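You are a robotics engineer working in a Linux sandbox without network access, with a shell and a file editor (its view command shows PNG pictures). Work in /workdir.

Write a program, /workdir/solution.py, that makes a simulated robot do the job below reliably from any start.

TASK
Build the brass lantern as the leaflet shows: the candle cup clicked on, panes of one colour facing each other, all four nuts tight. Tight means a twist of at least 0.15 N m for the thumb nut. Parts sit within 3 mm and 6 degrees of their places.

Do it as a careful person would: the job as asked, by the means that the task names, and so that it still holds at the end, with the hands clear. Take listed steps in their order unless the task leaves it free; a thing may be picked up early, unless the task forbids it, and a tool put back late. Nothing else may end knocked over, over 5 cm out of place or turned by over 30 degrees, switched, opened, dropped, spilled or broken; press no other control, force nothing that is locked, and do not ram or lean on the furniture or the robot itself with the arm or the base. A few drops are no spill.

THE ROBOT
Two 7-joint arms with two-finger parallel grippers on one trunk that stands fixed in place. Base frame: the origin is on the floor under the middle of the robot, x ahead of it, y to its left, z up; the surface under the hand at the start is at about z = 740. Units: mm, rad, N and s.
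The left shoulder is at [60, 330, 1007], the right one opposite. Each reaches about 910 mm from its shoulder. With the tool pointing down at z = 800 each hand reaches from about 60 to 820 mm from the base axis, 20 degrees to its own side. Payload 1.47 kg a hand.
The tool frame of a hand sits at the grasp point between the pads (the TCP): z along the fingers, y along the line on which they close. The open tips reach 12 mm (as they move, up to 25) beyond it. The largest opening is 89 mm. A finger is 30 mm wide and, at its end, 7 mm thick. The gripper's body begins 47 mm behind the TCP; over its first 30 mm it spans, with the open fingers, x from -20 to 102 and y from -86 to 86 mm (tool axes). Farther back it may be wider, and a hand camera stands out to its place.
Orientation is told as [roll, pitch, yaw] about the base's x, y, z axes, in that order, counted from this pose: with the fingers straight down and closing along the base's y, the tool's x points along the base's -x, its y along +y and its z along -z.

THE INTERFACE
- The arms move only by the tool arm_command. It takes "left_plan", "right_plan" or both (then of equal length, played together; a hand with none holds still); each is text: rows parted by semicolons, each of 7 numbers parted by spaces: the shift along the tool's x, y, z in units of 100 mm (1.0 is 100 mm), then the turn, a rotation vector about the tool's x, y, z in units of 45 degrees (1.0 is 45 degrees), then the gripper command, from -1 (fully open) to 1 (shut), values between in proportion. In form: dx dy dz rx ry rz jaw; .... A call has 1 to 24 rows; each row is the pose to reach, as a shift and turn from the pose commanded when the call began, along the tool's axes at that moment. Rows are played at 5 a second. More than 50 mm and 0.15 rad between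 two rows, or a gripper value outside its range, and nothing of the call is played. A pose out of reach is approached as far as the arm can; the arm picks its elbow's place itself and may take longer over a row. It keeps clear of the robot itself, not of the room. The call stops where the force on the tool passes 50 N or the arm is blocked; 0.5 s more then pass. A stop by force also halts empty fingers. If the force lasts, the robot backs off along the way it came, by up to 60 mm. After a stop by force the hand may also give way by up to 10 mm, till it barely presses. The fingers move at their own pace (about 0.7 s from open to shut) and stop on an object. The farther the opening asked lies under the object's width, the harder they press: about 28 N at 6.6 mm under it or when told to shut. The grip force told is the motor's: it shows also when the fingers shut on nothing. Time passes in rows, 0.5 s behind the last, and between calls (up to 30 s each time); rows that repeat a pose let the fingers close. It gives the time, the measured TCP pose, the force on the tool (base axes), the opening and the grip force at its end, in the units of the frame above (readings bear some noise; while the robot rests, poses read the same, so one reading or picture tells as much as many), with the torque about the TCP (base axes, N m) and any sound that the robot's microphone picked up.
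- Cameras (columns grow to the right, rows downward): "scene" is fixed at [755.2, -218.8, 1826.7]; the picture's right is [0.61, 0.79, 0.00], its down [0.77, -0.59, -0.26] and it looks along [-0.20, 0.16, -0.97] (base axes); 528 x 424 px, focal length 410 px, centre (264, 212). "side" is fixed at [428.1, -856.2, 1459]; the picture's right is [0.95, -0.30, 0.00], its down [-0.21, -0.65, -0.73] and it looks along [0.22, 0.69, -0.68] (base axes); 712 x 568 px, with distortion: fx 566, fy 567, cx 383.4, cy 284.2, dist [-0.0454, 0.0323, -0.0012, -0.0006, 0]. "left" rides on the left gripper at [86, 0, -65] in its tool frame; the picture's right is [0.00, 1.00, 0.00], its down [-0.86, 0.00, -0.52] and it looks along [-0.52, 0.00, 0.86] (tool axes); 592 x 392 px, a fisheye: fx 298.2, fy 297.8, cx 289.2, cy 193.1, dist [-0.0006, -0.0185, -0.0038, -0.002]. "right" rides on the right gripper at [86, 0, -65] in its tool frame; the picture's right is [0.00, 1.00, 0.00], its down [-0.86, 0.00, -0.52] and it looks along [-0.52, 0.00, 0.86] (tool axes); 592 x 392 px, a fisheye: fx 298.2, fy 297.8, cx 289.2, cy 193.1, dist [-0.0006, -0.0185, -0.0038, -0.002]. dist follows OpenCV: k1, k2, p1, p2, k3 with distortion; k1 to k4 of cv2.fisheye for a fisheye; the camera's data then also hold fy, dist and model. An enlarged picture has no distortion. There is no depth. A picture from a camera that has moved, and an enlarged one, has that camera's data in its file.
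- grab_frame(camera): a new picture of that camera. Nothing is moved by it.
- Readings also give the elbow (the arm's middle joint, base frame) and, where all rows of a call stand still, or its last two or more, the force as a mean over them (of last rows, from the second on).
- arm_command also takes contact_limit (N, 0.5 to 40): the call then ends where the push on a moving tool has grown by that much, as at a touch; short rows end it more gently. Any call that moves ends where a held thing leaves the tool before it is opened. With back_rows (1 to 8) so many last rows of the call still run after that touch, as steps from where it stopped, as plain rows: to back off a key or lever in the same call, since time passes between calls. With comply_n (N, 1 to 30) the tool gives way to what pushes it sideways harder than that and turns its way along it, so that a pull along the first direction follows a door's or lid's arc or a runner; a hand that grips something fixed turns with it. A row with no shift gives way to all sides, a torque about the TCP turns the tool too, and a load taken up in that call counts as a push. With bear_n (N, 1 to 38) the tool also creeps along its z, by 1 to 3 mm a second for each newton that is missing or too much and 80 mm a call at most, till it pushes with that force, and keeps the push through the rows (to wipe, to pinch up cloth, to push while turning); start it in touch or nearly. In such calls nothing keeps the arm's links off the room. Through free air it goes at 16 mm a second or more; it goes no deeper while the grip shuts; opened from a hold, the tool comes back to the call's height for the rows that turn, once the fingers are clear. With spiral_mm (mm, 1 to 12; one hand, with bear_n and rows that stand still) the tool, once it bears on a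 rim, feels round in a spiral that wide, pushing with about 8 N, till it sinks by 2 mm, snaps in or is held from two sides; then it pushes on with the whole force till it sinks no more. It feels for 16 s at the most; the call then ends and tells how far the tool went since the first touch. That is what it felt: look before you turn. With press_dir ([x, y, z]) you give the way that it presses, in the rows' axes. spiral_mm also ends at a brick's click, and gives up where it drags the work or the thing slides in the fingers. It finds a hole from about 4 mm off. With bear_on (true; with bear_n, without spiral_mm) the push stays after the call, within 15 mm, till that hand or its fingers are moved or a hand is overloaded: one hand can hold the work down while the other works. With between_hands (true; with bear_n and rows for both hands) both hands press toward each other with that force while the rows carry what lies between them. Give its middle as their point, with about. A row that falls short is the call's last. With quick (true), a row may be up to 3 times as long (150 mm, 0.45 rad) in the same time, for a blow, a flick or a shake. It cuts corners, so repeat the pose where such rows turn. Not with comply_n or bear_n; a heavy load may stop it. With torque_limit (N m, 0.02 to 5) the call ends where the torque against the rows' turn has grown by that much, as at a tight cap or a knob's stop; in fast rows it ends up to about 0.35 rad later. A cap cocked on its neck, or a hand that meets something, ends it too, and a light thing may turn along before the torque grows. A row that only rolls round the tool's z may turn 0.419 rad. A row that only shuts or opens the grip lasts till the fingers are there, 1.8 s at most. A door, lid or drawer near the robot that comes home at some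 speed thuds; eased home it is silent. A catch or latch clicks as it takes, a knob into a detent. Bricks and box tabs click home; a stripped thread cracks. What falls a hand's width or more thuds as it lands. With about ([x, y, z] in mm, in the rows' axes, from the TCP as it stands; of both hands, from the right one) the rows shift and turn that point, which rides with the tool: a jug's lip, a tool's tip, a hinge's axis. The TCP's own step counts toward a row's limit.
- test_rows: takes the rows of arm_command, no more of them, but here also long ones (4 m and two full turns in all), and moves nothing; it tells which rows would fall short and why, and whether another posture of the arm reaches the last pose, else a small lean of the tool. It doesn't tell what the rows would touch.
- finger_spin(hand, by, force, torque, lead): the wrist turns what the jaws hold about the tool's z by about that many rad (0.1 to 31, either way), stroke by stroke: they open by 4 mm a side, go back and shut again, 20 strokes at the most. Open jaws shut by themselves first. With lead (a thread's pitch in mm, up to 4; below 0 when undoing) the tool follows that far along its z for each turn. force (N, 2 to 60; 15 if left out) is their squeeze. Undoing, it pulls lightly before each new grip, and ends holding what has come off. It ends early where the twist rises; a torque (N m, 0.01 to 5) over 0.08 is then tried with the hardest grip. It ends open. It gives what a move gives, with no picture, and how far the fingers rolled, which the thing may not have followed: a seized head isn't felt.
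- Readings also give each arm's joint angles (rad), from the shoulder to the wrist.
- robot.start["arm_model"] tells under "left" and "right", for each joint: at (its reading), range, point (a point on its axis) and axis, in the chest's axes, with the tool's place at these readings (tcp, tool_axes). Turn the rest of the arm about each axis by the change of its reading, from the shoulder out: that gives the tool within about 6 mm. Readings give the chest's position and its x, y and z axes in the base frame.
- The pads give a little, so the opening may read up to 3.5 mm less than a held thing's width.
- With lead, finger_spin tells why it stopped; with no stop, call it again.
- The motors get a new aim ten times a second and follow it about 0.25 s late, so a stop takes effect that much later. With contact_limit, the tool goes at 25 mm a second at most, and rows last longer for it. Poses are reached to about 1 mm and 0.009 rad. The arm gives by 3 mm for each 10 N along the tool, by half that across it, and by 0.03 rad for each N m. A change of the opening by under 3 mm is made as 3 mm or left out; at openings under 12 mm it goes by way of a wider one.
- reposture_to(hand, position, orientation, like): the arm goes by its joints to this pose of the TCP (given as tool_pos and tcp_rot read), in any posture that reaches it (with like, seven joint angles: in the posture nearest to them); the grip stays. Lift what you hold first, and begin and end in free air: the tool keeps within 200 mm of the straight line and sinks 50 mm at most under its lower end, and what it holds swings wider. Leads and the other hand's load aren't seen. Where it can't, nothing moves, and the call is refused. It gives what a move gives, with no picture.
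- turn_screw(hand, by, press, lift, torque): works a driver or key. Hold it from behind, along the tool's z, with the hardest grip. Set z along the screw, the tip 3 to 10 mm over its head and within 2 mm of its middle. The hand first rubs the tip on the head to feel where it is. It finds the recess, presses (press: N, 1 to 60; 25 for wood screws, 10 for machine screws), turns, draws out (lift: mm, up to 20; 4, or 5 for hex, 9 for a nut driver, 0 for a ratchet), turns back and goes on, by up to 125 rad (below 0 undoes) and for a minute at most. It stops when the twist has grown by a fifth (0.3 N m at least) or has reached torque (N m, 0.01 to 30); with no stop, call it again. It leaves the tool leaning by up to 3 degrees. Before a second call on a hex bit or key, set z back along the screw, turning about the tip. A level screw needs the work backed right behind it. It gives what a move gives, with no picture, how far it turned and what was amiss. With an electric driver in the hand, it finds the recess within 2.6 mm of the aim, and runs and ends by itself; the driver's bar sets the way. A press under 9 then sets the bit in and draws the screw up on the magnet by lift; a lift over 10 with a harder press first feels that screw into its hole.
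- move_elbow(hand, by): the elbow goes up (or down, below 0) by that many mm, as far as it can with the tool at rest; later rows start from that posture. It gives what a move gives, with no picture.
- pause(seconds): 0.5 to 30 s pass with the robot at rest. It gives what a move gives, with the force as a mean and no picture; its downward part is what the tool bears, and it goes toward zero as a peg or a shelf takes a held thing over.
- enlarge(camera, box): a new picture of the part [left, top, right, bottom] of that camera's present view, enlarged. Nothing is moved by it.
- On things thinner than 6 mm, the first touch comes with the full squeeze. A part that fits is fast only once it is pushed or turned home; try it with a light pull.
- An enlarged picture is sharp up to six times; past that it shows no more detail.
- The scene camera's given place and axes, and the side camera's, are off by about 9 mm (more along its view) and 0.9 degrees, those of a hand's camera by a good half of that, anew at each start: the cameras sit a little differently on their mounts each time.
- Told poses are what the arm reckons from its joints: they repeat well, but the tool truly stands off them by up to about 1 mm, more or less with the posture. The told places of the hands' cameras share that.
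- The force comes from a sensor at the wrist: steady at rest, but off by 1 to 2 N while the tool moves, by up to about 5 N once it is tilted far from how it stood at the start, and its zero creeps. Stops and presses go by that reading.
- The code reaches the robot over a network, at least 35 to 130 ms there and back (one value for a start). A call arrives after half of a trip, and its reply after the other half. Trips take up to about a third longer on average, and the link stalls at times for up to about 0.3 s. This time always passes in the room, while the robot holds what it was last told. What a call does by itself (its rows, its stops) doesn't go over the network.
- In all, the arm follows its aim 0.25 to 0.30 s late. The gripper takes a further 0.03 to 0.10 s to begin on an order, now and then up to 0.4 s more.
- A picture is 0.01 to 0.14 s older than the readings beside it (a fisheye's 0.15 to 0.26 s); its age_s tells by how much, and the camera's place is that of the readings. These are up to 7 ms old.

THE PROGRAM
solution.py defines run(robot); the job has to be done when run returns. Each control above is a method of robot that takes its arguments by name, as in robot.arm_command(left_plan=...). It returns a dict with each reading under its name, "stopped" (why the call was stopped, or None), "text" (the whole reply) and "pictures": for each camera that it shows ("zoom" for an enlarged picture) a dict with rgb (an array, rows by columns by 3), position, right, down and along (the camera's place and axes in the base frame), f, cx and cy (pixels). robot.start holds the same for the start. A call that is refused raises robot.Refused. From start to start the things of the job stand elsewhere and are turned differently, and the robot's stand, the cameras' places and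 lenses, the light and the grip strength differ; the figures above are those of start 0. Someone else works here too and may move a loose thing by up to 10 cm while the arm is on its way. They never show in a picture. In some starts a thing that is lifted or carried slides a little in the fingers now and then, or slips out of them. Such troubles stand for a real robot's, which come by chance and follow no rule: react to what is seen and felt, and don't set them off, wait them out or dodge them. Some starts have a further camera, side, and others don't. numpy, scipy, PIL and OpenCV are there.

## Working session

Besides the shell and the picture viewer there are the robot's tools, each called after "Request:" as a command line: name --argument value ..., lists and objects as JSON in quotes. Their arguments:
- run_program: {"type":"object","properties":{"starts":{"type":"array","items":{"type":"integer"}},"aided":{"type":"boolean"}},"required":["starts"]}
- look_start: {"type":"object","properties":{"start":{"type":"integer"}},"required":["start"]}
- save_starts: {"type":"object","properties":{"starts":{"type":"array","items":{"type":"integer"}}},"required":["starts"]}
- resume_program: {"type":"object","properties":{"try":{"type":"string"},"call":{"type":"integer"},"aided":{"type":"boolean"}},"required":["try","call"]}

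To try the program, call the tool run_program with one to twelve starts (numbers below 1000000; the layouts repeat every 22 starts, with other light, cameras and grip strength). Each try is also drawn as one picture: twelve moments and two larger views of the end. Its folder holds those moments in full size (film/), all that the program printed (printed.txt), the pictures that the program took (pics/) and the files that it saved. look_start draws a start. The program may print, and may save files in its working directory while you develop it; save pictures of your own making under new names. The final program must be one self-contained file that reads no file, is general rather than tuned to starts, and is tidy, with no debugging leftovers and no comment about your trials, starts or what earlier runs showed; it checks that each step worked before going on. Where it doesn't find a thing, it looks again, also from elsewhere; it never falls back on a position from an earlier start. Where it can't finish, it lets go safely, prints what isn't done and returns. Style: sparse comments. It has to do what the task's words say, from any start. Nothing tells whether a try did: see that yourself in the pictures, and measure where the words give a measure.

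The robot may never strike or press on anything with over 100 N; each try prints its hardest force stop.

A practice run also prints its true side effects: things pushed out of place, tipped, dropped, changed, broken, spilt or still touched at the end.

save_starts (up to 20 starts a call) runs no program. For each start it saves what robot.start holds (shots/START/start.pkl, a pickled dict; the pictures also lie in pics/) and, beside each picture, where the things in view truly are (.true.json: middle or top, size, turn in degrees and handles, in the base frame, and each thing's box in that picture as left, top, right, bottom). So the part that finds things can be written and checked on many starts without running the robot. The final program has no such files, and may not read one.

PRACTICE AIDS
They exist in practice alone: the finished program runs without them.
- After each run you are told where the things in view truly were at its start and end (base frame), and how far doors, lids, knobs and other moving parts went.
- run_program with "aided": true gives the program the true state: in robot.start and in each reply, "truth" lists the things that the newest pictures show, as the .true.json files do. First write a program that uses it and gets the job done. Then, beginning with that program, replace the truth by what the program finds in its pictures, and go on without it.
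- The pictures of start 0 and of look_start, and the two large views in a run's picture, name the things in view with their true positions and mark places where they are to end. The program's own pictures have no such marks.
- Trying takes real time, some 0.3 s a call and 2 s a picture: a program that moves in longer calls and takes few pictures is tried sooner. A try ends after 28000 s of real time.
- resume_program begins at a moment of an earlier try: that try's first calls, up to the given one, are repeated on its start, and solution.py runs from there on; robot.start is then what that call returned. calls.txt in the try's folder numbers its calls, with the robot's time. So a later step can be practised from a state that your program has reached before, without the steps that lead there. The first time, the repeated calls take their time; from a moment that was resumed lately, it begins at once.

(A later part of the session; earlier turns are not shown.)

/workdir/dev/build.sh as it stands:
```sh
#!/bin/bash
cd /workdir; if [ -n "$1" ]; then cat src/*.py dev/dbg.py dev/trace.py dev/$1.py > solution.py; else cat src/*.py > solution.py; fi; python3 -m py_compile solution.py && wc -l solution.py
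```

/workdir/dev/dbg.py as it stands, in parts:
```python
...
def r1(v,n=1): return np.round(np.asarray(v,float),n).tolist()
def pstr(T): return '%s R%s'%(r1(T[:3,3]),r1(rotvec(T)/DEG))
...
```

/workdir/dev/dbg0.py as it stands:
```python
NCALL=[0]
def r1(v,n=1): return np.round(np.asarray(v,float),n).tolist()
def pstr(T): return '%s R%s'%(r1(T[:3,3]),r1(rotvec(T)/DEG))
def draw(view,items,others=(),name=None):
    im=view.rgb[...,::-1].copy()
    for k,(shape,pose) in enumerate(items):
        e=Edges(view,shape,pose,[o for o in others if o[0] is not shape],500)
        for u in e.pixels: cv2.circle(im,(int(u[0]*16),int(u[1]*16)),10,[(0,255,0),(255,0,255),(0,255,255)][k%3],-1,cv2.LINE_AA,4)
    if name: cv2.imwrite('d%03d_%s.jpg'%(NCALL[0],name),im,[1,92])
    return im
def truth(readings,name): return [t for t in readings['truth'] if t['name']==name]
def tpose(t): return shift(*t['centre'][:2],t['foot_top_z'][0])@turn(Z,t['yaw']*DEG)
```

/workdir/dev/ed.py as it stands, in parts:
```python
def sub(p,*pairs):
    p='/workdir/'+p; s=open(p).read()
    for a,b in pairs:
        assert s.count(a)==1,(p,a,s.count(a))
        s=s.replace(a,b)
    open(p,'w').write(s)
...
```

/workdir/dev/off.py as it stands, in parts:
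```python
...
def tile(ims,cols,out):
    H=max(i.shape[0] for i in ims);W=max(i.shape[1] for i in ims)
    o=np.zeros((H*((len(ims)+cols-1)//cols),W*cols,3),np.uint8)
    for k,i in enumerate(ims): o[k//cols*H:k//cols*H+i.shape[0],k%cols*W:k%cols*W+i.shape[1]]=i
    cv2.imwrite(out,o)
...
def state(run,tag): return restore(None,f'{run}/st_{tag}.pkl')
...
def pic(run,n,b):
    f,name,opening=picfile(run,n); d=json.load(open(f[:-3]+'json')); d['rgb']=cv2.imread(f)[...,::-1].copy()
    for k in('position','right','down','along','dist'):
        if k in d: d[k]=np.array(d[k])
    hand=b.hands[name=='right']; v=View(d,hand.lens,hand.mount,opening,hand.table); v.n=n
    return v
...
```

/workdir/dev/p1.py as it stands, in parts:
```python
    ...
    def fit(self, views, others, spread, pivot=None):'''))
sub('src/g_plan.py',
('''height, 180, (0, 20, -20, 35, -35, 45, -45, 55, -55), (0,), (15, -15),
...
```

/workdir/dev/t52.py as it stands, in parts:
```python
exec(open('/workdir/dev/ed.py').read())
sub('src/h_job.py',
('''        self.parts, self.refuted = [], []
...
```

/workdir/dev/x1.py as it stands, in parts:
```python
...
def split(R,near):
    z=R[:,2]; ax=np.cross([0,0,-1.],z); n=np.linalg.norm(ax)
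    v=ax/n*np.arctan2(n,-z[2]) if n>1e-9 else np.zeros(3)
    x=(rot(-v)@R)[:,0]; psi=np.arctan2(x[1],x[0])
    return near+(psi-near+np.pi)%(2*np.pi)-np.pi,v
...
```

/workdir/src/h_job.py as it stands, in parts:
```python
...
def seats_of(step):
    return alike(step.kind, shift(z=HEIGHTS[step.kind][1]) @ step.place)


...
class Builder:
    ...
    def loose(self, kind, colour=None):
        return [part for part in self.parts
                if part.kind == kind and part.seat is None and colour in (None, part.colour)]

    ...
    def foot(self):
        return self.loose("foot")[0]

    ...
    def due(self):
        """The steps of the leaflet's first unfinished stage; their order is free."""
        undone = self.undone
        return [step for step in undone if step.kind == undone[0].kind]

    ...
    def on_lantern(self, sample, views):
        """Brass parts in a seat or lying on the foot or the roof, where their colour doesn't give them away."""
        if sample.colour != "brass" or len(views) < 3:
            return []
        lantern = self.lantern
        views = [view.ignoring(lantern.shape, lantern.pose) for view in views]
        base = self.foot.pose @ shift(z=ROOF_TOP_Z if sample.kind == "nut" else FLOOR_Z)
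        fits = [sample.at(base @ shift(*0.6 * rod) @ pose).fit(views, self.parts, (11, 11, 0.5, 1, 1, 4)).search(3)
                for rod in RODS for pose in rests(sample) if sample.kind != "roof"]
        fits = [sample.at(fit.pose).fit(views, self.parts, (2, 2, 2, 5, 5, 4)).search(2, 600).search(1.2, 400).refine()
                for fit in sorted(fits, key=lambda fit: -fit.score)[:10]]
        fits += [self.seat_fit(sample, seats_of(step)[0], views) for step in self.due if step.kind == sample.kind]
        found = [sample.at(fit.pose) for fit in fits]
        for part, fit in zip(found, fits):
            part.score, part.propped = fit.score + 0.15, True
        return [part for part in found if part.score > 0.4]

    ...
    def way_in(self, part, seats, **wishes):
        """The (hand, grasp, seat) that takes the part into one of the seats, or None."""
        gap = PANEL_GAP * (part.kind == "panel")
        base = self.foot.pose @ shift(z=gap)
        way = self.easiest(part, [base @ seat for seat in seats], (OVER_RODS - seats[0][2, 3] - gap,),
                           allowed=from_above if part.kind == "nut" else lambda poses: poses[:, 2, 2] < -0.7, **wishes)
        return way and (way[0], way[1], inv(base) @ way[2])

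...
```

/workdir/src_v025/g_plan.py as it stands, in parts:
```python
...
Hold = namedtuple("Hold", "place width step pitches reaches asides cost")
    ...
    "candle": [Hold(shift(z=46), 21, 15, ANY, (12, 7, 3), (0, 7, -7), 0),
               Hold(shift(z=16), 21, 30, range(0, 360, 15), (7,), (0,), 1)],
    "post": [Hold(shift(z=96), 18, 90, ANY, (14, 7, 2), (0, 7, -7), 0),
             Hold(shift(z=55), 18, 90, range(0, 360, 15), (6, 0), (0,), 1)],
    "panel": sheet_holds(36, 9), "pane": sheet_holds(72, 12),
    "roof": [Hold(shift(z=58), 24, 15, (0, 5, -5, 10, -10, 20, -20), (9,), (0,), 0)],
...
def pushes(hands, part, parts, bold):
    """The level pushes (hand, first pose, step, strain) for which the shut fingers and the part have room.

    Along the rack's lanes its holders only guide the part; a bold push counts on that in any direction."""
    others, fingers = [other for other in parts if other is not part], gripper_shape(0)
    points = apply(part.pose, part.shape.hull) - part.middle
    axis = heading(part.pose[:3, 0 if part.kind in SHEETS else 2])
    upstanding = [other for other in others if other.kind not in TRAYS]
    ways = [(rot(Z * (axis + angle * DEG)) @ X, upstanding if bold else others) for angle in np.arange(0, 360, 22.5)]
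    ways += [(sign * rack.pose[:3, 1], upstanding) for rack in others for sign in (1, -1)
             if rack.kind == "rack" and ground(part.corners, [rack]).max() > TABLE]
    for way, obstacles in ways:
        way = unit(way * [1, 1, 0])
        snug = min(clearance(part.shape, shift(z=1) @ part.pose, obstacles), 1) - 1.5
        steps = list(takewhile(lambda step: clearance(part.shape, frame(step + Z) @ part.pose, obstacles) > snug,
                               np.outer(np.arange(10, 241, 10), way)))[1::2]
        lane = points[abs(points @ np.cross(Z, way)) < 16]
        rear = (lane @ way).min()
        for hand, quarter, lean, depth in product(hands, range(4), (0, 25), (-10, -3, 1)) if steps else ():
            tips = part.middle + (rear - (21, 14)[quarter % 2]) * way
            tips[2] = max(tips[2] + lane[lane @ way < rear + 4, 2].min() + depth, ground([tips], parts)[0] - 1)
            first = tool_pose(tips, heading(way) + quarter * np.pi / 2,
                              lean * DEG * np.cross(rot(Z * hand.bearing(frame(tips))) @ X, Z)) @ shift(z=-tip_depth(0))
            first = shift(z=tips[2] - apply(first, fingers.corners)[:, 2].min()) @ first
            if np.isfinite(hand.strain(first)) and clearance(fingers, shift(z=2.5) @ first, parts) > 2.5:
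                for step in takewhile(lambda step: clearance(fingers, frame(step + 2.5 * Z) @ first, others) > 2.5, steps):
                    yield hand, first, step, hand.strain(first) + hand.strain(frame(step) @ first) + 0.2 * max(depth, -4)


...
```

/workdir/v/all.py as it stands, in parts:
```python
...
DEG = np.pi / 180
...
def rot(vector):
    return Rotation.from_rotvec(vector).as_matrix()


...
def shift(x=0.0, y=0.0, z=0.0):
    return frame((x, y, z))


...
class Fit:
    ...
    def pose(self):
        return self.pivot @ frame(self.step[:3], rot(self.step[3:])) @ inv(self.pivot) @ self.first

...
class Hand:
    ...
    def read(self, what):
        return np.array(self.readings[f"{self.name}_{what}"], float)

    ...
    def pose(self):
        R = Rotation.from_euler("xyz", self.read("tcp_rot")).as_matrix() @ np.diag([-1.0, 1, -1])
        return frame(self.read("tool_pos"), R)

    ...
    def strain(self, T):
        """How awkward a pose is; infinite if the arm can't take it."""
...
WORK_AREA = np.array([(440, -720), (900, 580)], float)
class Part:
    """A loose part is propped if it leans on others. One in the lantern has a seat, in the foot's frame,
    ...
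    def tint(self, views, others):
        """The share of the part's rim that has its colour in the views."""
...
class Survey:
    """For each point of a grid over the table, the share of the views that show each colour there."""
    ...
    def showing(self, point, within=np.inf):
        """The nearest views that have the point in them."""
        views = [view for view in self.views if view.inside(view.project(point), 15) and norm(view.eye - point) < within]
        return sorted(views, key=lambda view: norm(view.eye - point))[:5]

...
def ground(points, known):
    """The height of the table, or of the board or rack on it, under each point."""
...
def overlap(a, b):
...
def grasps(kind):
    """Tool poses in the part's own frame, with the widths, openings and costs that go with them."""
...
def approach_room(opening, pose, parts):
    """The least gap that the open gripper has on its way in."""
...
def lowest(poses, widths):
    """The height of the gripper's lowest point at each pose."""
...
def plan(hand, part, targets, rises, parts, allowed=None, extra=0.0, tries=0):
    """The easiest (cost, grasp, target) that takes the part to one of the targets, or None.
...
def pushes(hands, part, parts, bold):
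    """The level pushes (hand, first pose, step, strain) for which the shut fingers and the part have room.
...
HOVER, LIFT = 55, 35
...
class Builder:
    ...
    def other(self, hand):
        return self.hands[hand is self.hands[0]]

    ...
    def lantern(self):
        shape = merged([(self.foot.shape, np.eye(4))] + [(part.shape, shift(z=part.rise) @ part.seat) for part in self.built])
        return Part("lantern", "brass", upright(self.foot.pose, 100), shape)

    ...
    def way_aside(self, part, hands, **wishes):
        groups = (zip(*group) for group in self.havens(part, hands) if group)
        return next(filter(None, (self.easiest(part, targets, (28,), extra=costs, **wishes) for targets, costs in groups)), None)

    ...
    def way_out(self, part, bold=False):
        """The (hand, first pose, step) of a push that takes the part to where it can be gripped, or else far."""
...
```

View /workdir/v/a.jpg

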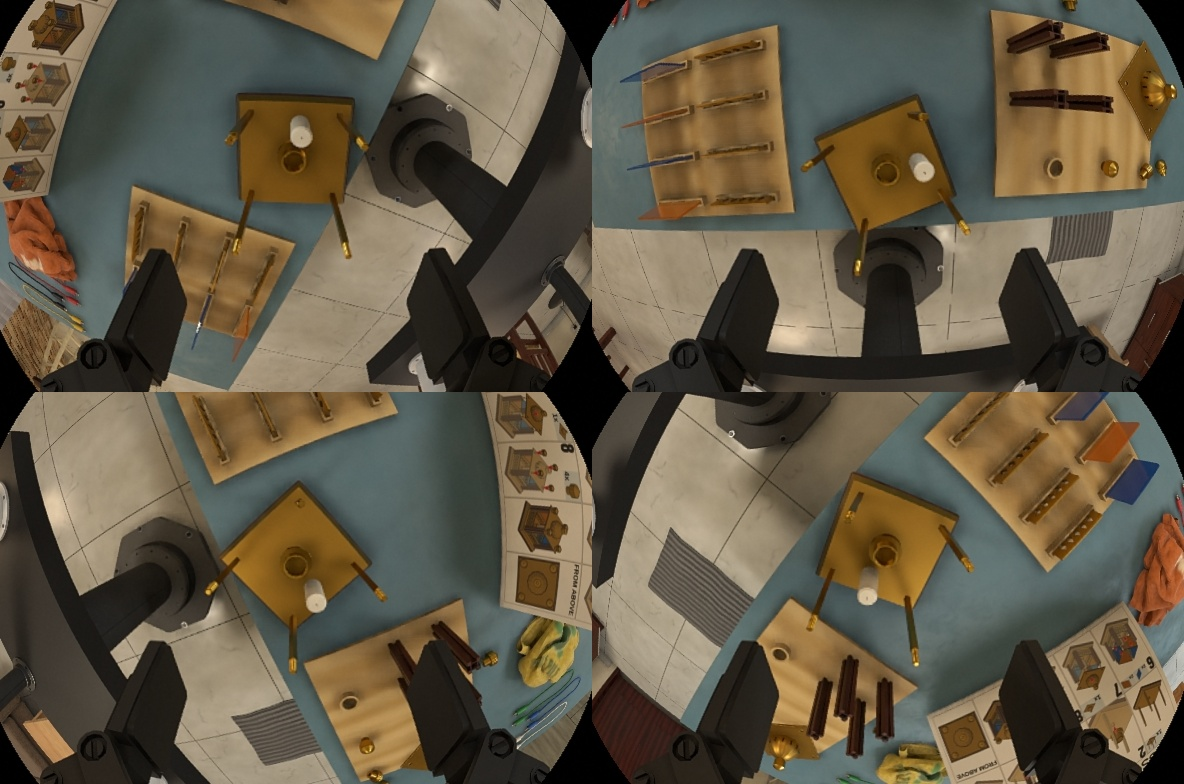

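```bash
cd /workdir; python3 - <<'EOF'
exec(open('/workdir/dev/ed.py').read())
sub('src/h_job.py',
('''        """Brass parts in a seat or lying on the foot or the roof, where their colour doesn't give them away."""
        if sample.colour != "brass" or len(views) < 3:
''','''        """Parts in a seat or lying on the foot or the roof, where their colour hardly gives them away."""
        if sample.kind in ("post", "pane") or len(views) < 3:
'''))
EOF
cat > dev/t54.py <<'EOF'
exec(open('/workdir/dev/off.py').read())
for run,tag in (('025_start84','reg157'),):
  b=state(run,tag); print(ST['extra'])
  vs=[pic(run,n,b) for n in ST['extra']]
  s=Survey(vs,WORK_AREA); sample=Part('candle','white')
  print([t for t in ST['truth'] if 'candle' in t['name']])
  for _ in range(2):
    t=time.time();f=b.on_lantern(sample,s.showing(b.foot.middle)); print([(r1(p.middle),round(p.score,2),p.tint(s.showing(p.middle),b.parts),[o.kind for o in b.parts if overlap(p,o)]) for p in f],time.time()-t)
  p=f[0]; b.parts.append(p); b.tries=0
  w=b.way_in(p,seats_of(b.due[0])); print(w and (w[0].name,pstr(w[1].pose),w[1].opening,pstr(w[2])))
run='025_start78'
b=state(run,'m169'); b.tries=0
p=b.loose('candle')[0]; print(pstr(p.pose),r1(p.pose[:3,2],2),p.propped)
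for h in b.hands:
  print(h.name, plan(h,p,[p.pose],(),b.parts))
print(len(list(pushes(b.hands,p,b.parts,False))),len(list(pushes(b.hands,p,b.parts,True))))
import glob
print(open(f'/workdir/runs/{run}/views.txt').read().split('\n')[-12:])
vs=[pic(run,n,b) for n in (173,175,177,179)] if 0 else []
EOF
python3 dev/t54.py; ls runs/020_start44/st_reg*
```

```text
[151, 153, 155, 157]
[{'name': 'short candle', 'centre': [574.0, -44.0, 794.0], 'size': [21.0, 21.0, 60.0], 'yaw': -99.0, 'tilt': 0, 'foot_top_z': [764.0, 824.0]}, {'name': 'candle cup', 'centre': [566.0, -7.0, 778.0], 'size': [38.0, 38.0, 27.0], 'yaw': -69.0, 'tilt': 0, 'foot_top_z': [764.0, 791.0]}]
[([574.0, -44.2, 794.8], np.float64(0.83), np.float64(0.9467889908256881), []), ([574.0, -44.2, 794.8], np.float64(0.83), np.float64(0.9466911764705882), [])] 3.9874801635742188
[([574.0, -44.2, 794.8], np.float64(0.83), np.float64(0.9467889908256881), []), ([574.0, -44.2, 794.8], np.float64(0.83), np.float64(0.9467889908256881), [])] 3.920808792114258
('right', '[0.0, 0.0, 59.1] R[178.5, 23.5, 0.0]', 37, '[0.0, 0.0, 36.0] R[-0.0, 0.0, 0.0]')
[590.8, -122.8, 753.0] R[44.8, -98.1, -98.2] [-0.76, 0.66, 0.0] False
left None
right None
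0 0
['162 right 88.8', '165 right 88.8', '167 right 88.8', '169 right 88.8', '172 right 88.8', '174 right 88.8', '176 right 88.8', '178 right 88.8', '181 right 88.8', '183 right 88.8', '185 right 88.8', '']
runs/020_start44/st_reg103.pkl
runs/020_start44/st_reg120.pkl
runs/020_start44/st_reg135.pkl
runs/020_start44/st_reg149.pkl
runs/020_start44/st_reg158.pkl
runs/020_start44/st_reg173.pkl
runs/020_start44/st_reg182.pkl
runs/020_start44/st_reg198.pkl
runs/020_start44/st_reg31.pkl
runs/020_start44/st_reg345.pkl
runs/020_start44/st_reg454.pkl
runs/020_start44/st_reg476.pkl
runs/020_start44/st_reg485.pkl
runs/020_start44/st_reg495.pkl
runs/020_start44/st_reg504.pkl
runs/020_start44/st_reg513.pkl
runs/020_start44/st_reg526.pkl
runs/020_start44/st_reg580.pkl
runs/020_start44/st_reg61.pkl
```

```bash
cd /workdir; cat > dev/t55.py <<'EOF'
exec(open('/workdir/dev/off.py').read())
run='025_start78'
b=state(run,'m169'); b.tries=0
vs=[pic(run,n,b) for n in (172,174,176,178)]
tile([v.rgb[...,::-1] for v in vs],2,'a.jpg')
EOF
python3 dev/t55.py
```

```text
(no output)
```

View /workdir/v/a.jpg

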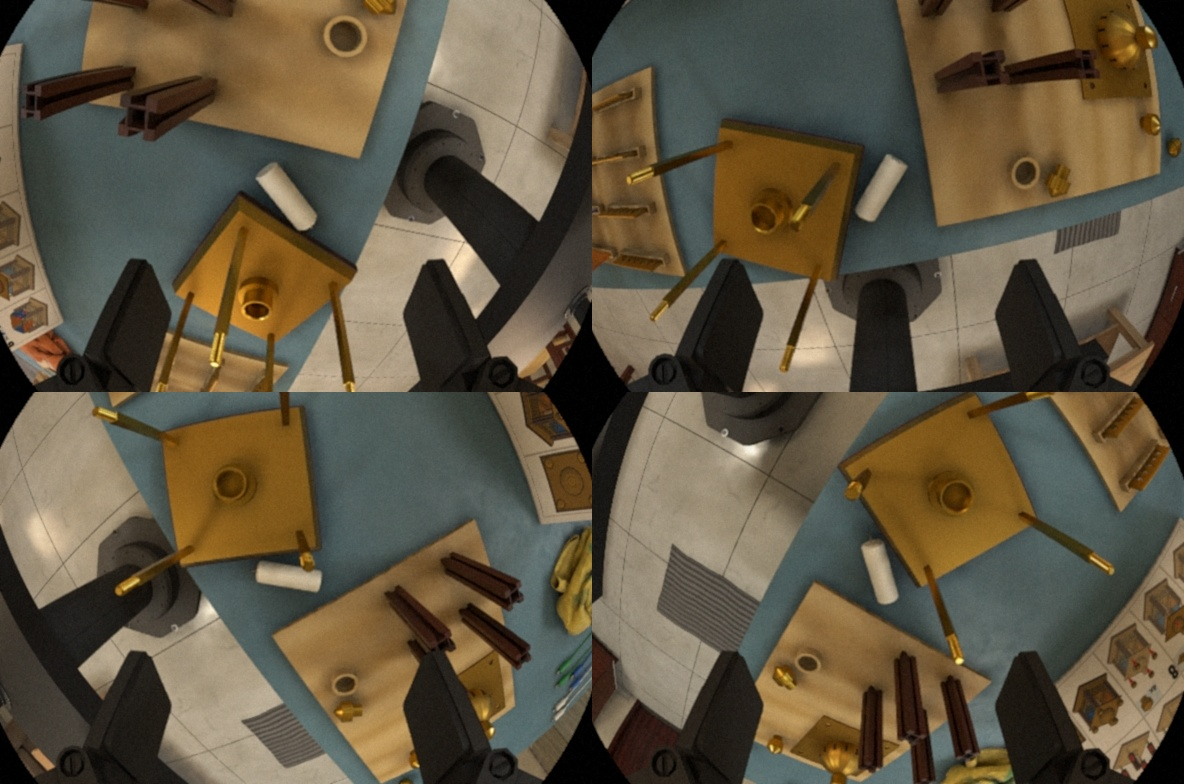

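```bash
cd /workdir; cat > dev/t55.py <<'EOF'
exec(open('/workdir/dev/off.py').read())
run='025_start78'
b=state(run,'m169'); b.tries=0
p=b.loose('candle')[0]; h=b.hands[1]
poses,widths,openings,costs=grasps('candle'); picks=p.pose@poses
us=(abs(picks[:,2,1])<0.8)&(lowest(picks,widths)>ground(p.corners,b.parts).min()+1)
st=np.maximum.reduce([h.strain(T) for T in (picks, picks @ shift(z=-HOVER), shift(z=LIFT) @ picks)])
idx=np.flatnonzero(us&np.isfinite(st)); print(len(poses),us.sum(),len(idx))
t=time.time()
rooms=np.array([approach_room(openings[i],picks[i],b.parts) for i in idx]); print(time.time()-t)
for k in np.argsort(-rooms)[:12]:
    i=idx[k]; print('%.1f'%rooms[k],r1(picks[i][:3,2],2),r1(picks[i][:3,1],2),r1(poses[i][:3,3]),openings[i],'cost %.2f'%(costs[i]+st[i]),'rank',(costs[idx]+st[idx]<costs[i]+st[i]).sum(),[(o.kind,round(float(approach_room(openings[i],picks[i],[o])),1)) for o in b.parts if o.kind in('foot','board','candle')])
EOF
python3 dev/t55.py
```

```text
13680 364 320
1.117645263671875
-1.3 [0.42, -0.04, -0.91] [-0.63, -0.73, -0.26] [6.0, 22.4, 47.0] 29.0 cost 1.28 rank 298 [('board', 3.8), ('foot', -1.3), ('candle', 3.6)]
-1.3 [0.42, -0.04, -0.91] [0.63, 0.73, 0.26] [6.0, 22.4, 47.0] 29.0 cost 1.24 rank 291 [('board', 3.8), ('foot', -1.3), ('candle', 3.6)]
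-2.0 [0.42, -0.04, -0.91] [0.63, 0.73, 0.26] [6.0, 22.4, 47.0] 37.0 cost 0.99 rank 246 [('board', 3.3), ('foot', -2.0), ('candle', 3.3)]
-2.0 [0.42, -0.04, -0.91] [-0.63, -0.73, -0.26] [6.0, 22.4, 47.0] 37.0 cost 1.03 rank 263 [('board', 3.3), ('foot', -2.0), ('candle', 3.3)]
-2.4 [0.17, 0.2, -0.97] [-0.63, -0.73, -0.26] [4.7, 17.5, 46.0] 37.0 cost 0.50 rank 73 [('board', 1.9), ('foot', -2.4), ('candle', 1.9)]
-2.6 [0.17, 0.2, -0.97] [0.63, 0.73, 0.26] [4.7, 17.5, 46.0] 29.0 cost 0.92 rank 232 [('board', 2.4), ('foot', -2.6), ('candle', 2.4)]
-2.6 [0.17, 0.2, -0.97] [-0.63, -0.73, -0.26] [4.7, 17.5, 46.0] 29.0 cost 0.75 rank 173 [('board', 2.4), ('foot', -2.6), ('candle', 2.4)]
-2.7 [0.17, 0.2, -0.97] [0.63, 0.73, 0.26] [4.7, 17.5, 46.0] 37.0 cost 0.67 rank 141 [('board', 1.9), ('foot', -2.7), ('candle', 1.9)]
-2.9 [0.17, 0.2, -0.97] [-0.63, -0.73, -0.26] [5.7, 21.3, 46.0] 29.0 cost 0.86 rank 215 [('board', 6.3), ('foot', -2.9), ('candle', 3.0)]
-2.9 [0.17, 0.2, -0.97] [0.63, 0.73, 0.26] [5.7, 21.3, 46.0] 29.0 cost 1.03 rank 262 [('board', 6.3), ('foot', -2.9), ('candle', 3.0)]
-3.0 [0.17, 0.2, -0.97] [-0.63, -0.73, -0.26] [5.7, 21.3, 53.0] 29.0 cost 0.98 rank 244 [('board', 6.3), ('foot', -3.0), ('candle', 4.0)]
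-3.0 [0.17, 0.2, -0.97] [0.63, 0.73, 0.26] [5.7, 21.3, 53.0] 29.0 cost 1.14 rank 280 [('board', 6.3), ('foot', -3.0), ('candle', 4.0)]
```

```bash
cd /workdir; python3 - <<'EOF'
exec(open('/workdir/dev/ed.py').read())
sub('src/g_plan.py',
('''               Hold(shift(z=16), 21, 30, range(0, 360, 15), (7,), (0,), 1)],
''','''               *(Hold(shift(z=z), 21, 15, range(0, 360, 15), (7, 3), (0, 7, -7), 1) for z in (12, 28))],
'''),
('''             Hold(shift(z=55), 18, 90, range(0, 360, 15), (6, 0), (0,), 1)],
''','''             *(Hold(shift(z=z), 18, 90, range(0, 360, 15), (6, 0), (0, 7, -7), 1) for z in (55, 75))],
'''))
EOF
cat >> dev/t55.py <<'EOF'
t=time.time(); w=b.way_in(p,seats_of(b.due[0])); print(w,time.time()-t)
w=b.way_aside(p,b.hands); print(w and (w[0].name,pstr(w[1].pose),w[1].opening,pstr(w[2])),time.time()-t)
EOF
python3 dev/t55.py
```

```text
26928 816 698
2.5158989429473877
3.0 [0.17, 0.2, -0.97] [0.63, 0.73, 0.26] [5.7, 21.3, 5.0] 29.0 cost 1.92 rank 639 [('board', 4.4), ('foot', 3.0), ('candle', 3.0)]
2.2 [0.17, 0.2, -0.97] [0.63, 0.73, 0.26] [4.7, 17.5, 5.0] 29.0 cost 1.81 rank 609 [('board', 2.4), ('foot', 2.2), ('candle', 2.4)]
2.1 [0.17, 0.2, -0.97] [0.63, 0.73, 0.26] [5.7, 21.3, 5.0] 37.0 cost 1.67 rank 572 [('board', 2.1), ('foot', 2.8), ('candle', 3.5)]
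1.3 [0.33, 0.38, -0.87] [-0.57, -0.65, -0.5] [11.0, 19.1, 5.0] 29.0 cost 2.42 rank 688 [('board', 1.3), ('foot', 1.3), ('candle', 1.3)]
0.7 [0.17, 0.2, -0.97] [0.63, 0.73, 0.26] [4.7, 17.5, 5.0] 37.0 cost 1.56 rank 510 [('board', 1.5), ('foot', 0.7), ('candle', 1.9)]
-0.2 [0.33, 0.38, -0.87] [-0.57, -0.65, -0.5] [11.0, 19.1, 5.0] 37.0 cost 2.17 rank 674 [('board', -0.2), ('foot', -0.2), ('candle', -0.2)]
-1.1 [-0.2, 0.17, -0.97] [0.66, 0.76, 0.0] [0.0, 23.1, 13.0] 29.0 cost 1.73 rank 592 [('board', 9.7), ('foot', 0.3), ('candle', 3.0)]
-1.1 [-0.2, 0.17, -0.97] [0.66, 0.76, 0.0] [0.0, 19.3, 14.1] 29.0 cost 1.61 rank 540 [('board', 5.9), ('foot', -0.3), ('candle', 3.0)]
-1.2 [-0.2, 0.17, -0.97] [0.66, 0.76, 0.0] [0.0, 23.1, 13.0] 37.0 cost 1.48 rank 468 [('board', 9.7), ('foot', -1.2), ('candle', 4.0)]
-1.3 [0.42, -0.04, -0.91] [-0.63, -0.73, -0.26] [6.0, 22.4, 47.0] 29.0 cost 1.28 rank 354 [('board', 3.8), ('foot', -1.3), ('candle', 3.6)]
-1.3 [0.42, -0.04, -0.91] [0.63, 0.73, 0.26] [6.0, 22.4, 47.0] 29.0 cost 1.24 rank 330 [('board', 3.8), ('foot', -1.3), ('candle', 3.6)]
-1.7 [-0.2, 0.17, -0.97] [0.66, 0.76, 0.0] [0.0, 19.5, 15.5] 29.0 cost 1.73 rank 591 [('board', 6.1), ('foot', -1.7), ('candle', 2.0)]
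None 0.22258543968200684
None 6.236910581588745
```

```bash
cd /workdir; python3 - <<'EOF'
exec(open('/workdir/dev/ed.py').read())
sub('src/g_plan.py',
('''    Along the rack's lanes its holders only guide the part; a bold push counts on that in any direction."""
''','''    Along the rack's lanes its holders only guide the part; a bold push counts on that anywhere, also at the lantern."""
'''),
('''    ways = [(rot(Z * (axis + angle * DEG)) @ X, upstanding if bold else others) for angle in np.arange(0, 360, 22.5)]
''','''    light = [other for other in upstanding if other.kind != "foot" and other.seat is None]
    ways = [(rot(Z * (axis + angle * DEG)) @ X, light if bold else others) for angle in np.arange(0, 360, 22.5)]
'''))
EOF
cat > dev/t55.py <<'EOF'
exec(open('/workdir/dev/off.py').read())
run='025_start78'
b=state(run,'m169'); b.tries=0
p=b.loose('candle')[0]; h=b.hands[1]
t=time.time(); ps=list(pushes(b.hands,p,b.parts,True)); print(len(ps),time.time()-t, sorted({tuple(r1(x[2],0)) for x in ps}))
for k in range(3):
  b.tries=k
  t=time.time(); h,first,step=b.way_out(p); print(h.name,pstr(first),r1(step),time.time()-t); b.pushed.append(first[:3,3])
b=state('025_start83','m446'); p=b.loose('pane')[0]
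for k in range(3):
  b.tries=k
  t=time.time(); h,first,step=b.way_out(p); print(h.name,pstr(first),r1(step),time.time()-t); b.pushed.append(first[:3,3])
EOF
python3 dev/t55.py
```

```text
36 1.8864963054656982 [(-9.0, 18.0, 0.0), (-1.0, 20.0, 0.0), (20.0, 1.0, 0.0), (40.0, 3.0, 0.0)]
right [520.1, -106.5, 763.4] R[179.9, 6.4, 0.0] [39.9, 2.8, 0.0] 11.363425731658936
right [571.5, -151.2, 772.4] R[122.7, 131.7, 0.0] [-1.4, 20.0, 0.0] 10.704036235809326
right [591.4, -149.6, 772.4] R[94.7, 153.1, 0.0] [-8.9, 17.9, 0.0] 11.178154945373535
left [458.4, 365.7, 765.2] R[177.4, 30.3, 0.0] [56.6, 19.9, 0.0] 3.0734808444976807
left [459.6, 415.1, 765.2] R[175.5, -39.9, 0.0] [54.1, -25.9, 0.0] 3.1391489505767822
left [515.0, 321.9, 763.4] R[130.7, 123.8, 0.0] [8.7, 159.8, 0.0] 2.9620132446289062
```

```bash
cd /workdir; python3 dev/t34.py 025_start74 025_start79; dev/build.sh e5; cp -r src src_v026
```

```text
025_start74 cup:0.1 cand:0.0 post:0.0 post:0.1 post:0.0 post:0.0 pane:0.3 pane:0.2 pane:0.3 pane:0.4 pane:0.1 pane:0.2 pane:0.1 pane:0.5 roof:0.1 nut:h/X/0.0 nut:0.1 nut:0.0 nut:0.4
025_start79 cup:0.1 cand:0.0 post:0.0 post:0.0 post:0.0 post:0.0 pane:0.2 pane:0.2 pane:0.2 pane:0.4 pane:0.1 pane:0.2 pane:0.1 pane:0.3 roof:0.1 nut:h/1.6 nut:h/X/h/X/h/X nut:h/1.9 nut:h/X
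2434 solution.py
```

Request:
run_program --starts '[88,89,90,91,92,93,94,95]'

```text
start 88: the program ran to its end; ended at 1677 s after 534 calls; force stops 0; side effects: none; picture: runs/026_start88/film.png
truly, at the start (base frame, mm): lantern foot middle [699.0, -69.0, 816.0], turned 142.0 degrees; short candle middle [612.0, -229.0, 779.0], turned 161.0 degrees; corner post middle [720.0, -293.0, 804.0], turned -90.0 degrees; pierced panel middle [552.0, 132.0, 767.0], turned -84.0 degrees; orange pane middle [537.0, 251.0, 785.0], turned -84.0 degrees; corner post middle [720.0, -227.0, 804.0], turned -90.0 degrees; pierced panel middle [617.0, 139.0, 767.0], turned -84.0 degrees; blue pane middle [606.0, 259.0, 785.0], turned -84.0 degrees; corner post middle [650.0, -227.0, 804.0], turned -90.0 degrees; pierced panel middle [683.0, 146.0, 767.0], turned -84.0 degrees; orange pane middle [668.0, 265.0, 785.0], turned -84.0 degrees; corner post middle [650.0, -293.0, 804.0], turned -90.0 degrees; pierced panel middle [748.0, 154.0, 767.0], turned -84.0 degrees; blue pane middle [733.0, 273.0, 785.0], turned -84.0 degrees; domed roof middle [588.0, -437.0, 786.0], turned 176.0 degrees; candle cup middle [531.0, -258.0, 762.0], turned -16.0 degrees
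truly, at the end (base frame, mm): lantern foot middle [567.0, -36.0, 816.0], turned 139.0 degrees; short candle middle [567.0, -36.0, 806.0], turned -135.0 degrees; corner post middle [497.0, -40.0, 819.0], turned -41.0 degrees; pierced panel middle [530.0, -2.0, 782.0], turned -131.0 degrees; orange pane middle [533.0, -73.0, 836.0], turned -42.0 degrees; corner post middle [572.0, -106.0, 819.0], turned -43.0 degrees; pierced panel middle [534.0, -74.0, 782.0], turned -42.0 degrees; blue pane middle [529.0, -3.0, 836.0], turned 49.0 degrees; corner post middle [638.0, -31.0, 819.0], turned -41.0 degrees; pierced panel middle [604.0, -69.0, 782.0], turned -131.0 degrees; orange pane middle [600.0, 3.0, 836.0], turned -41.0 degrees; corner post middle [563.0, 35.0, 819.0], turned -41.0 degrees; pierced panel middle [600.0, 3.0, 782.0], turned -41.0 degrees; blue pane middle [606.0, -69.0, 836.0], turned 49.0 degrees; domed roof middle [567.0, -35.0, 911.0], turned -131.0 degrees; candle cup middle [567.0, -36.0, 778.0], turned 2.0 degrees
mishap 477 1392s the fingers met something beside the nut
The lantern is built.

start 89: the program ran to its end; ended at 1701 s after 530 calls; force stops 0; side effects: none; picture: runs/026_start89/film.png
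truly, at the start (base frame, mm): lantern foot middle [692.0, -4.0, 816.0], turned 44.0 degrees; short candle middle [605.0, -163.0, 779.0], turned 134.0 degrees; corner post middle [720.0, -243.0, 804.0], turned -90.0 degrees; pierced panel middle [544.0, 196.0, 767.0], turned -93.0 degrees; orange pane middle [547.0, 316.0, 785.0], turned -93.0 degrees; corner post middle [720.0, -177.0, 804.0], turned -90.0 degrees; pierced panel middle [609.0, 193.0, 767.0], turned -93.0 degrees; blue pane middle [616.0, 313.0, 785.0], turned -93.0 degrees; corner post middle [650.0, -177.0, 804.0], turned -90.0 degrees; pierced panel middle [675.0, 190.0, 767.0], turned -93.0 degrees; orange pane middle [679.0, 310.0, 785.0], turned -93.0 degrees; corner post middle [650.0, -243.0, 804.0], turned -90.0 degrees; pierced panel middle [741.0, 187.0, 767.0], turned -93.0 degrees; blue pane middle [745.0, 307.0, 785.0], turned -93.0 degrees; domed roof middle [682.0, -357.0, 786.0], turned -113.0 degrees; candle cup middle [544.0, -155.0, 762.0], turned 163.0 degrees
truly, at the end (base frame, mm): lantern foot middle [569.0, 0.0, 816.0], turned 43.0 degrees; short candle middle [569.0, 0.0, 806.0], turned 161.0 degrees; corner post middle [498.0, 2.0, 819.0], turned -47.0 degrees; pierced panel middle [534.0, 37.0, 782.0], turned -137.0 degrees; orange pane middle [532.0, -34.0, 836.0], turned 133.0 degrees; corner post middle [566.0, -71.0, 819.0], turned -48.0 degrees; pierced panel middle [532.0, -34.0, 782.0], turned -47.0 degrees; blue pane middle [534.0, 37.0, 836.0], turned -137.0 degrees; corner post middle [639.0, -2.0, 819.0], turned -47.0 degrees; pierced panel middle [602.0, -36.0, 782.0], turned 43.0 degrees; orange pane middle [604.0, 34.0, 836.0], turned 133.0 degrees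; corner post middle [571.0, 71.0, 819.0], turned -48.0 degrees; pierced panel middle [604.0, 34.0, 782.0], turned -47.0 degrees; blue pane middle [603.0, -36.0, 836.0], turned -137.0 degrees; domed roof middle [568.0, 1.0, 911.0], turned -47.0 degrees; candle cup middle [569.0, 0.0, 778.0], turned 176.0 degrees
The lantern is built.

start 90: the program ran to its end; ended at 1794 s after 555 calls; force stops 0; side effects: none; picture: runs/026_start90/film.png
truly, at the start (base frame, mm): lantern foot middle [679.0, 33.0, 816.0], turned 89.0 degrees; short candle middle [685.0, -206.0, 779.0], turned 0.0 degrees; corner post middle [720.0, -193.0, 804.0], turned -90.0 degrees; pierced panel middle [539.0, 249.0, 767.0], turned -94.0 degrees; orange pane middle [546.0, 369.0, 785.0], turned -94.0 degrees; corner post middle [720.0, -127.0, 804.0], turned -90.0 degrees; pierced panel middle [605.0, 245.0, 767.0], turned -94.0 degrees; blue pane middle [615.0, 364.0, 785.0], turned -94.0 degrees; corner post middle [650.0, -127.0, 804.0], turned -90.0 degrees; pierced panel middle [671.0, 240.0, 767.0], turned -94.0 degrees; orange pane middle [677.0, 360.0, 785.0], turned -94.0 degrees; corner post middle [650.0, -193.0, 804.0], turned -90.0 degrees; pierced panel middle [737.0, 236.0, 767.0], turned -94.0 degrees; blue pane middle [743.0, 356.0, 785.0], turned -94.0 degrees; domed roof middle [686.0, -450.0, 784.0], turned -68.0 degrees; candle cup middle [560.0, -130.0, 762.0], turned -90.0 degrees
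truly, at the end (base frame, mm): lantern foot middle [569.0, 11.0, 816.0], turned 76.0 degrees; short candle middle [569.0, 11.0, 806.0], turned 61.0 degrees; corner post middle [533.0, 72.0, 819.0], turned -13.0 degrees; pierced panel middle [581.0, 61.0, 782.0], turned -14.0 degrees; orange pane middle [521.0, 24.0, 836.0], turned 76.0 degrees; corner post middle [509.0, -25.0, 819.0], turned -15.0 degrees; pierced panel middle [521.0, 24.0, 782.0], turned -104.0 degrees; blue pane middle [581.0, 60.0, 836.0], turned 166.0 degrees; corner post middle [606.0, -49.0, 819.0], turned -104.0 degrees; pierced panel middle [557.0, -37.0, 782.0], turned -14.0 degrees; orange pane middle [618.0, 0.0, 836.0], turned 76.0 degrees; corner post middle [630.0, 48.0, 819.0], turned -14.0 degrees; pierced panel middle [618.0, 0.0, 782.0], turned -104.0 degrees; blue pane middle [557.0, -37.0, 836.0], turned 166.0 degrees; domed roof middle [570.0, 12.0, 911.0], turned -14.0 degrees; candle cup middle [569.0, 11.0, 778.0], turned -59.0 degrees
mishap 121 298s the candle didn't go in
mishap 490 1356s the nut didn't go in
The lantern is built.

start 91: the program ran to its end; ended at 2072 s after 658 calls; force stops 0; side effects: none; picture: runs/026_start91/film.png
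truly, at the start (base frame, mm): lantern foot middle [727.0, 60.0, 816.0], turned -148.0 degrees; short candle middle [566.0, -150.0, 779.0], turned -119.0 degrees; corner post middle [720.0, -193.0, 804.0], turned -90.0 degrees; pierced panel middle [539.0, 254.0, 767.0], turned -94.0 degrees; orange pane middle [545.0, 374.0, 785.0], turned -94.0 degrees; corner post middle [720.0, -127.0, 804.0], turned -90.0 degrees; pierced panel middle [605.0, 250.0, 767.0], turned -94.0 degrees; blue pane middle [615.0, 369.0, 785.0], turned -94.0 degrees; corner post middle [650.0, -127.0, 804.0], turned -90.0 degrees; pierced panel middle [671.0, 246.0, 767.0], turned -94.0 degrees; orange pane middle [677.0, 365.0, 785.0], turned -94.0 degrees; corner post middle [650.0, -193.0, 804.0], turned -90.0 degrees; pierced panel middle [737.0, 241.0, 767.0], turned -94.0 degrees; blue pane middle [743.0, 361.0, 785.0], turned -94.0 degrees; domed roof middle [667.0, -316.0, 786.0], turned 167.0 degrees; candle cup middle [588.0, -101.0, 762.0], turned -10.0 degrees
truly, at the end (base frame, mm): lantern foot middle [568.0, 22.0, 816.0], turned -144.0 degrees; short candle middle [569.0, 22.0, 806.0], turned -99.0 degrees; corner post middle [499.0, 34.0, 819.0], turned -54.0 degrees; pierced panel middle [539.0, 63.0, 782.0], turned 35.0 degrees; orange pane middle [527.0, -7.0, 836.0], turned 125.0 degrees; corner post middle [557.0, -48.0, 819.0], turned -55.0 degrees; pierced panel middle [528.0, -7.0, 782.0], turned -55.0 degrees; blue pane middle [540.0, 63.0, 836.0], turned -145.0 degrees; corner post middle [638.0, 10.0, 819.0], turned -55.0 degrees; pierced panel middle [597.0, -19.0, 782.0], turned 36.0 degrees; orange pane middle [609.0, 51.0, 836.0], turned 125.0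 degrees; corner post middle [580.0, 92.0, 819.0], turned -53.0 degrees; pierced panel middle [609.0, 51.0, 782.0], turned -54.0 degrees; blue pane middle [598.0, -19.0, 836.0], turned -144.0 degrees; domed roof middle [569.0, 22.0, 911.0], turned -144.0 degrees; candle cup middle [568.0, 22.0, 778.0], turned -78.0 degrees
mishap 330 665s the pane slipped out of the fingers
mishap 422 857s the nut is not where it was
mishap 505 1353s the nut slipped out of the fingers
mishap 524 1406s the nut is not where it was
mishap 549 1472s the fingers missed the nut
The lantern is built.

start 92: the program ran to its end; ended at 2112 s after 538 calls; force stops 0; side effects: none; picture: runs/026_start92/film.png
truly, at the start (base frame, mm): lantern foot middle [688.0, -83.0, 816.0], turned -124.0 degrees; short candle middle [572.0, -336.0, 779.0], turned -87.0 degrees; corner post middle [733.0, -332.0, 804.0], turned -87.0 degrees; pierced panel middle [543.0, 110.0, 767.0], turned -91.0 degrees; orange pane middle [544.0, 230.0, 785.0], turned -91.0 degrees; corner post middle [729.0, -266.0, 804.0], turned -87.0 degrees; pierced panel middle [609.0, 108.0, 767.0], turned -91.0 degrees; blue pane middle [614.0, 228.0, 785.0], turned -91.0 degrees; corner post middle [659.0, -270.0, 804.0], turned -87.0 degrees; pierced panel middle [675.0, 107.0, 767.0], turned -91.0 degrees; orange pane middle [676.0, 227.0, 785.0], turned -91.0 degrees; corner post middle [663.0, -336.0, 804.0], turned -87.0 degrees; pierced panel middle [741.0, 105.0, 767.0], turned -91.0 degrees; blue pane middle [742.0, 225.0, 785.0], turned -91.0 degrees; domed roof middle [713.0, -586.0, 784.0], turned 118.0 degrees; candle cup middle [569.0, -278.0, 762.0], turned -87.0 degrees
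truly, at the end (base frame, mm): lantern foot middle [568.0, -62.0, 816.0], turned -128.0 degrees; short candle middle [568.0, -62.0, 806.0], turned -50.0 degrees; corner post middle [576.0, -133.0, 819.0], turned -39.0 degrees; pierced panel middle [528.0, -32.0, 782.0], turned -128.0 degrees; orange pane middle [537.0, -101.0, 836.0], turned -38.0 degrees; corner post middle [498.0, -70.0, 819.0], turned -38.0 degrees; pierced panel middle [537.0, -102.0, 782.0], turned 141.0 degrees; blue pane middle [528.0, -31.0, 836.0], turned -129.0 degrees; corner post middle [559.0, 8.0, 819.0], turned -36.0 degrees; pierced panel middle [607.0, -94.0, 782.0], turned 51.0 degrees; orange pane middle [599.0, -23.0, 836.0], turned -38.0 degrees; corner post middle [638.0, -54.0, 819.0], turned -37.0 degrees; pierced panel middle [598.0, -22.0, 782.0], turned -38.0 degrees; blue pane middle [607.0, -94.0, 836.0], turned -128.0 degrees; domed roof middle [568.0, -63.0, 911.0], turned 142.0 degrees; candle cup middle [568.0, -62.0, 778.0], turned -95.0 degrees
The lantern is built.

start 93: the program ran to its end; ended at 1680 s after 509 calls; force stops 0; side effects: none; picture: runs/026_start93/film.png
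truly, at the start (base frame, mm): lantern foot middle [674.0, 10.0, 816.0], turned 15.0 degrees; short candle middle [554.0, -240.0, 779.0], turned -86.0 degrees; corner post middle [713.0, -233.0, 804.0], turned -86.0 degrees; pierced panel middle [555.0, 194.0, 767.0], turned -89.0 degrees; orange pane middle [551.0, 314.0, 785.0], turned -89.0 degrees; corner post middle [709.0, -167.0, 804.0], turned -86.0 degrees; pierced panel middle [621.0, 196.0, 767.0], turned -89.0 degrees; blue pane middle [621.0, 316.0, 785.0], turned -89.0 degrees; corner post middle [639.0, -172.0, 804.0], turned -86.0 degrees; pierced panel middle [687.0, 197.0, 767.0], turned -89.0 degrees; orange pane middle [683.0, 317.0, 785.0], turned -89.0 degrees; corner post middle [644.0, -238.0, 804.0], turned -86.0 degrees; pierced panel middle [753.0, 198.0, 767.0], turned -89.0 degrees; blue pane middle [749.0, 318.0, 785.0], turned -89.0 degrees; domed roof middle [726.0, -424.0, 786.0], turned 61.0 degrees; candle cup middle [518.0, -164.0, 762.0], turned -176.0 degrees
truly, at the end (base frame, mm): lantern foot middle [571.0, 3.0, 816.0], turned 33.0 degrees; short candle middle [571.0, 3.0, 806.0], turned -68.0 degrees; corner post middle [502.0, 17.0, 819.0], turned -59.0 degrees; pierced panel middle [543.0, 44.0, 782.0], turned 33.0 degrees; orange pane middle [529.0, -25.0, 836.0], turned -57.0 degrees; corner post middle [556.0, -66.0, 819.0], turned -58.0 degrees; pierced panel middle [528.0, -24.0, 782.0], turned -57.0 degrees; blue pane middle [544.0, 44.0, 836.0], turned 33.0 degrees; corner post middle [640.0, -12.0, 819.0], turned -56.0 degrees; pierced panel middle [598.0, -40.0, 782.0], turned 33.0 degrees; orange pane middle [613.0, 30.0, 836.0], turned -57.0 degrees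; corner post middle [586.0, 72.0, 819.0], turned -56.0 degrees; pierced panel middle [614.0, 30.0, 782.0], turned -57.0 degrees; blue pane middle [598.0, -40.0, 836.0], turned 33.0 degrees; domed roof middle [572.0, 4.0, 911.0], turned 123.0 degrees; candle cup middle [571.0, 3.0, 778.0], turned -157.0 degrees
mishap 417 1097s the nut slipped out of the fingers
The lantern is built.

start 94: the program did not end by itself; ended at 1354 s after 474 calls; force stops 0; side effects: lamp roof on the floor; picture: runs/026_start94/film.png
truly, at the start (base frame, mm): lantern foot middle [666.0, 116.0, 816.0], turned -161.0 degrees; short candle middle [601.0, -139.0, 779.0], turned 112.0 degrees; corner post middle [712.0, -139.0, 804.0], turned -87.0 degrees; pierced panel middle [537.0, 301.0, 767.0], turned -93.0 degrees; orange pane middle [542.0, 421.0, 785.0], turned -93.0 degrees; corner post middle [708.0, -73.0, 804.0], turned -87.0 degrees; pierced panel middle [603.0, 298.0, 767.0], turned -93.0 degrees; blue pane middle [611.0, 418.0, 785.0], turned -93.0 degrees; corner post middle [638.0, -77.0, 804.0], turned -87.0 degrees; pierced panel middle [669.0, 295.0, 767.0], turned -93.0 degrees; orange pane middle [673.0, 414.0, 785.0], turned -93.0 degrees; corner post middle [642.0, -143.0, 804.0], turned -87.0 degrees; pierced panel middle [735.0, 291.0, 767.0], turned -93.0 degrees; blue pane middle [739.0, 411.0, 785.0], turned -93.0 degrees; domed roof middle [700.0, -350.0, 786.0], turned 170.0 degrees; candle cup middle [573.0, -67.0, 762.0], turned 157.0 degrees
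truly, at the end (base frame, mm): lantern foot middle [519.0, -101.0, 832.0], turned 109.0 degrees; short candle middle [585.0, 21.0, 760.0], turned -12.0 degrees; corner post middle [716.0, -20.0, 804.0], turned -87.0 degrees; pierced panel middle [537.0, 301.0, 767.0], turned -93.0 degrees; orange pane middle [542.0, 421.0, 785.0], turned -93.0 degrees; corner post middle [712.0, 46.0, 804.0], turned -87.0 degrees; pierced panel middle [603.0, 298.0, 767.0], turned -93.0 degrees; blue pane middle [611.0, 418.0, 785.0], turned -93.0 degrees; corner post middle [642.0, 43.0, 804.0], turned -88.0 degrees; pierced panel middle [669.0, 295.0, 767.0], turned -93.0 degrees; orange pane middle [673.0, 414.0, 785.0], turned -93.0 degrees; corner post middle [646.0, -23.0, 804.0], turned -88.0 degrees; pierced panel middle [735.0, 291.0, 767.0], turned -93.0 degrees; blue pane middle [739.0, 411.0, 785.0], turned -93.0 degrees; domed roof middle [776.0, -818.0, 29.0], turned -113.0 degrees; candle cup middle [530.0, -100.0, 795.0], turned 78.0 degrees
mishap 88 228s the cup didn't go in
mishap 101 252s the right hand was stopped: it fell short
mishap 104 257s the cup is not where it was
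mishap 128 321s the cup didn't go in
mishap 133 328s the lantern is not where it was
mishap 154 397s the lantern is not where it was
mishap 174 464s the lantern is not where it was
mishap 195 537s the cup met something on its way down
mishap 199 546s the cup slipped out of the fingers
mishap 430 1205s the lantern is not where it was
mishap 438 1228s the lantern is not where it was
mishap 447 1260s the lantern is not where it was
mishap 456 1291s the lantern is not where it was
mishap 465 1322s the lantern is not where it was

start 95: the program ran to its end; ended at 1784 s after 608 calls; force stops 0; side effects: none; picture: runs/026_start95/film.png
truly, at the start (base frame, mm): lantern foot middle [732.0, -29.0, 816.0], turned -10.0 degrees; short candle middle [590.0, -169.0, 779.0], turned 54.0 degrees; corner post middle [706.0, -237.0, 804.0], turned -87.0 degrees; pierced panel middle [543.0, 214.0, 767.0], turned -95.0 degrees; orange pane middle [551.0, 334.0, 785.0], turned -95.0 degrees; corner post middle [702.0, -172.0, 804.0], turned -87.0 degrees; pierced panel middle [609.0, 209.0, 767.0], turned -95.0 degrees; blue pane middle [620.0, 328.0, 785.0], turned -95.0 degrees; corner post middle [633.0, -176.0, 804.0], turned -87.0 degrees; pierced panel middle [674.0, 203.0, 767.0], turned -95.0 degrees; orange pane middle [682.0, 323.0, 785.0], turned -95.0 degrees; corner post middle [636.0, -242.0, 804.0], turned -87.0 degrees; pierced panel middle [740.0, 198.0, 767.0], turned -95.0 degrees; blue pane middle [748.0, 318.0, 785.0], turned -95.0 degrees; domed roof middle [680.0, -381.0, 786.0], turned -87.0 degrees; candle cup middle [527.0, -200.0, 762.0], turned -84.0 degrees
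truly, at the end (base frame, mm): lantern foot middle [568.0, -3.0, 816.0], turned -44.0 degrees; short candle middle [568.0, -3.0, 806.0], turned 68.0 degrees; corner post middle [497.0, -4.0, 819.0], turned -44.0 degrees; pierced panel middle [532.0, 32.0, 782.0], turned 46.0 degrees; orange pane middle [533.0, -39.0, 836.0], turned 136.0 degrees; corner post middle [569.0, -73.0, 819.0], turned -46.0 degrees; pierced panel middle [533.0, -38.0, 782.0], turned -44.0 degrees; blue pane middle [532.0, 31.0, 836.0], turned -134.0 degrees; corner post middle [639.0, -1.0, 819.0], turned -49.0 degrees; pierced panel middle [604.0, -38.0, 782.0], turned 46.0 degrees; orange pane middle [604.0, 34.0, 836.0], turned 136.0 degrees; corner post middle [567.0, 68.0, 819.0], turned -40.0 degrees; pierced panel middle [603.0, 34.0, 782.0], turned 136.0 degrees; blue pane middle [604.0, -37.0, 836.0], turned -134.0 degrees; domed roof middle [569.0, -2.0, 911.0], turned -44.0 degrees; candle cup middle [568.0, -3.0, 778.0], turned -98.0 degrees
mishap 101 263s the cup didn't go in
mishap 130 311s the candle didn't go in
mishap 336 664s the pane slipped out of the fingers
mishap 590 1605s the nut didn't go in
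The lantern is built.
```

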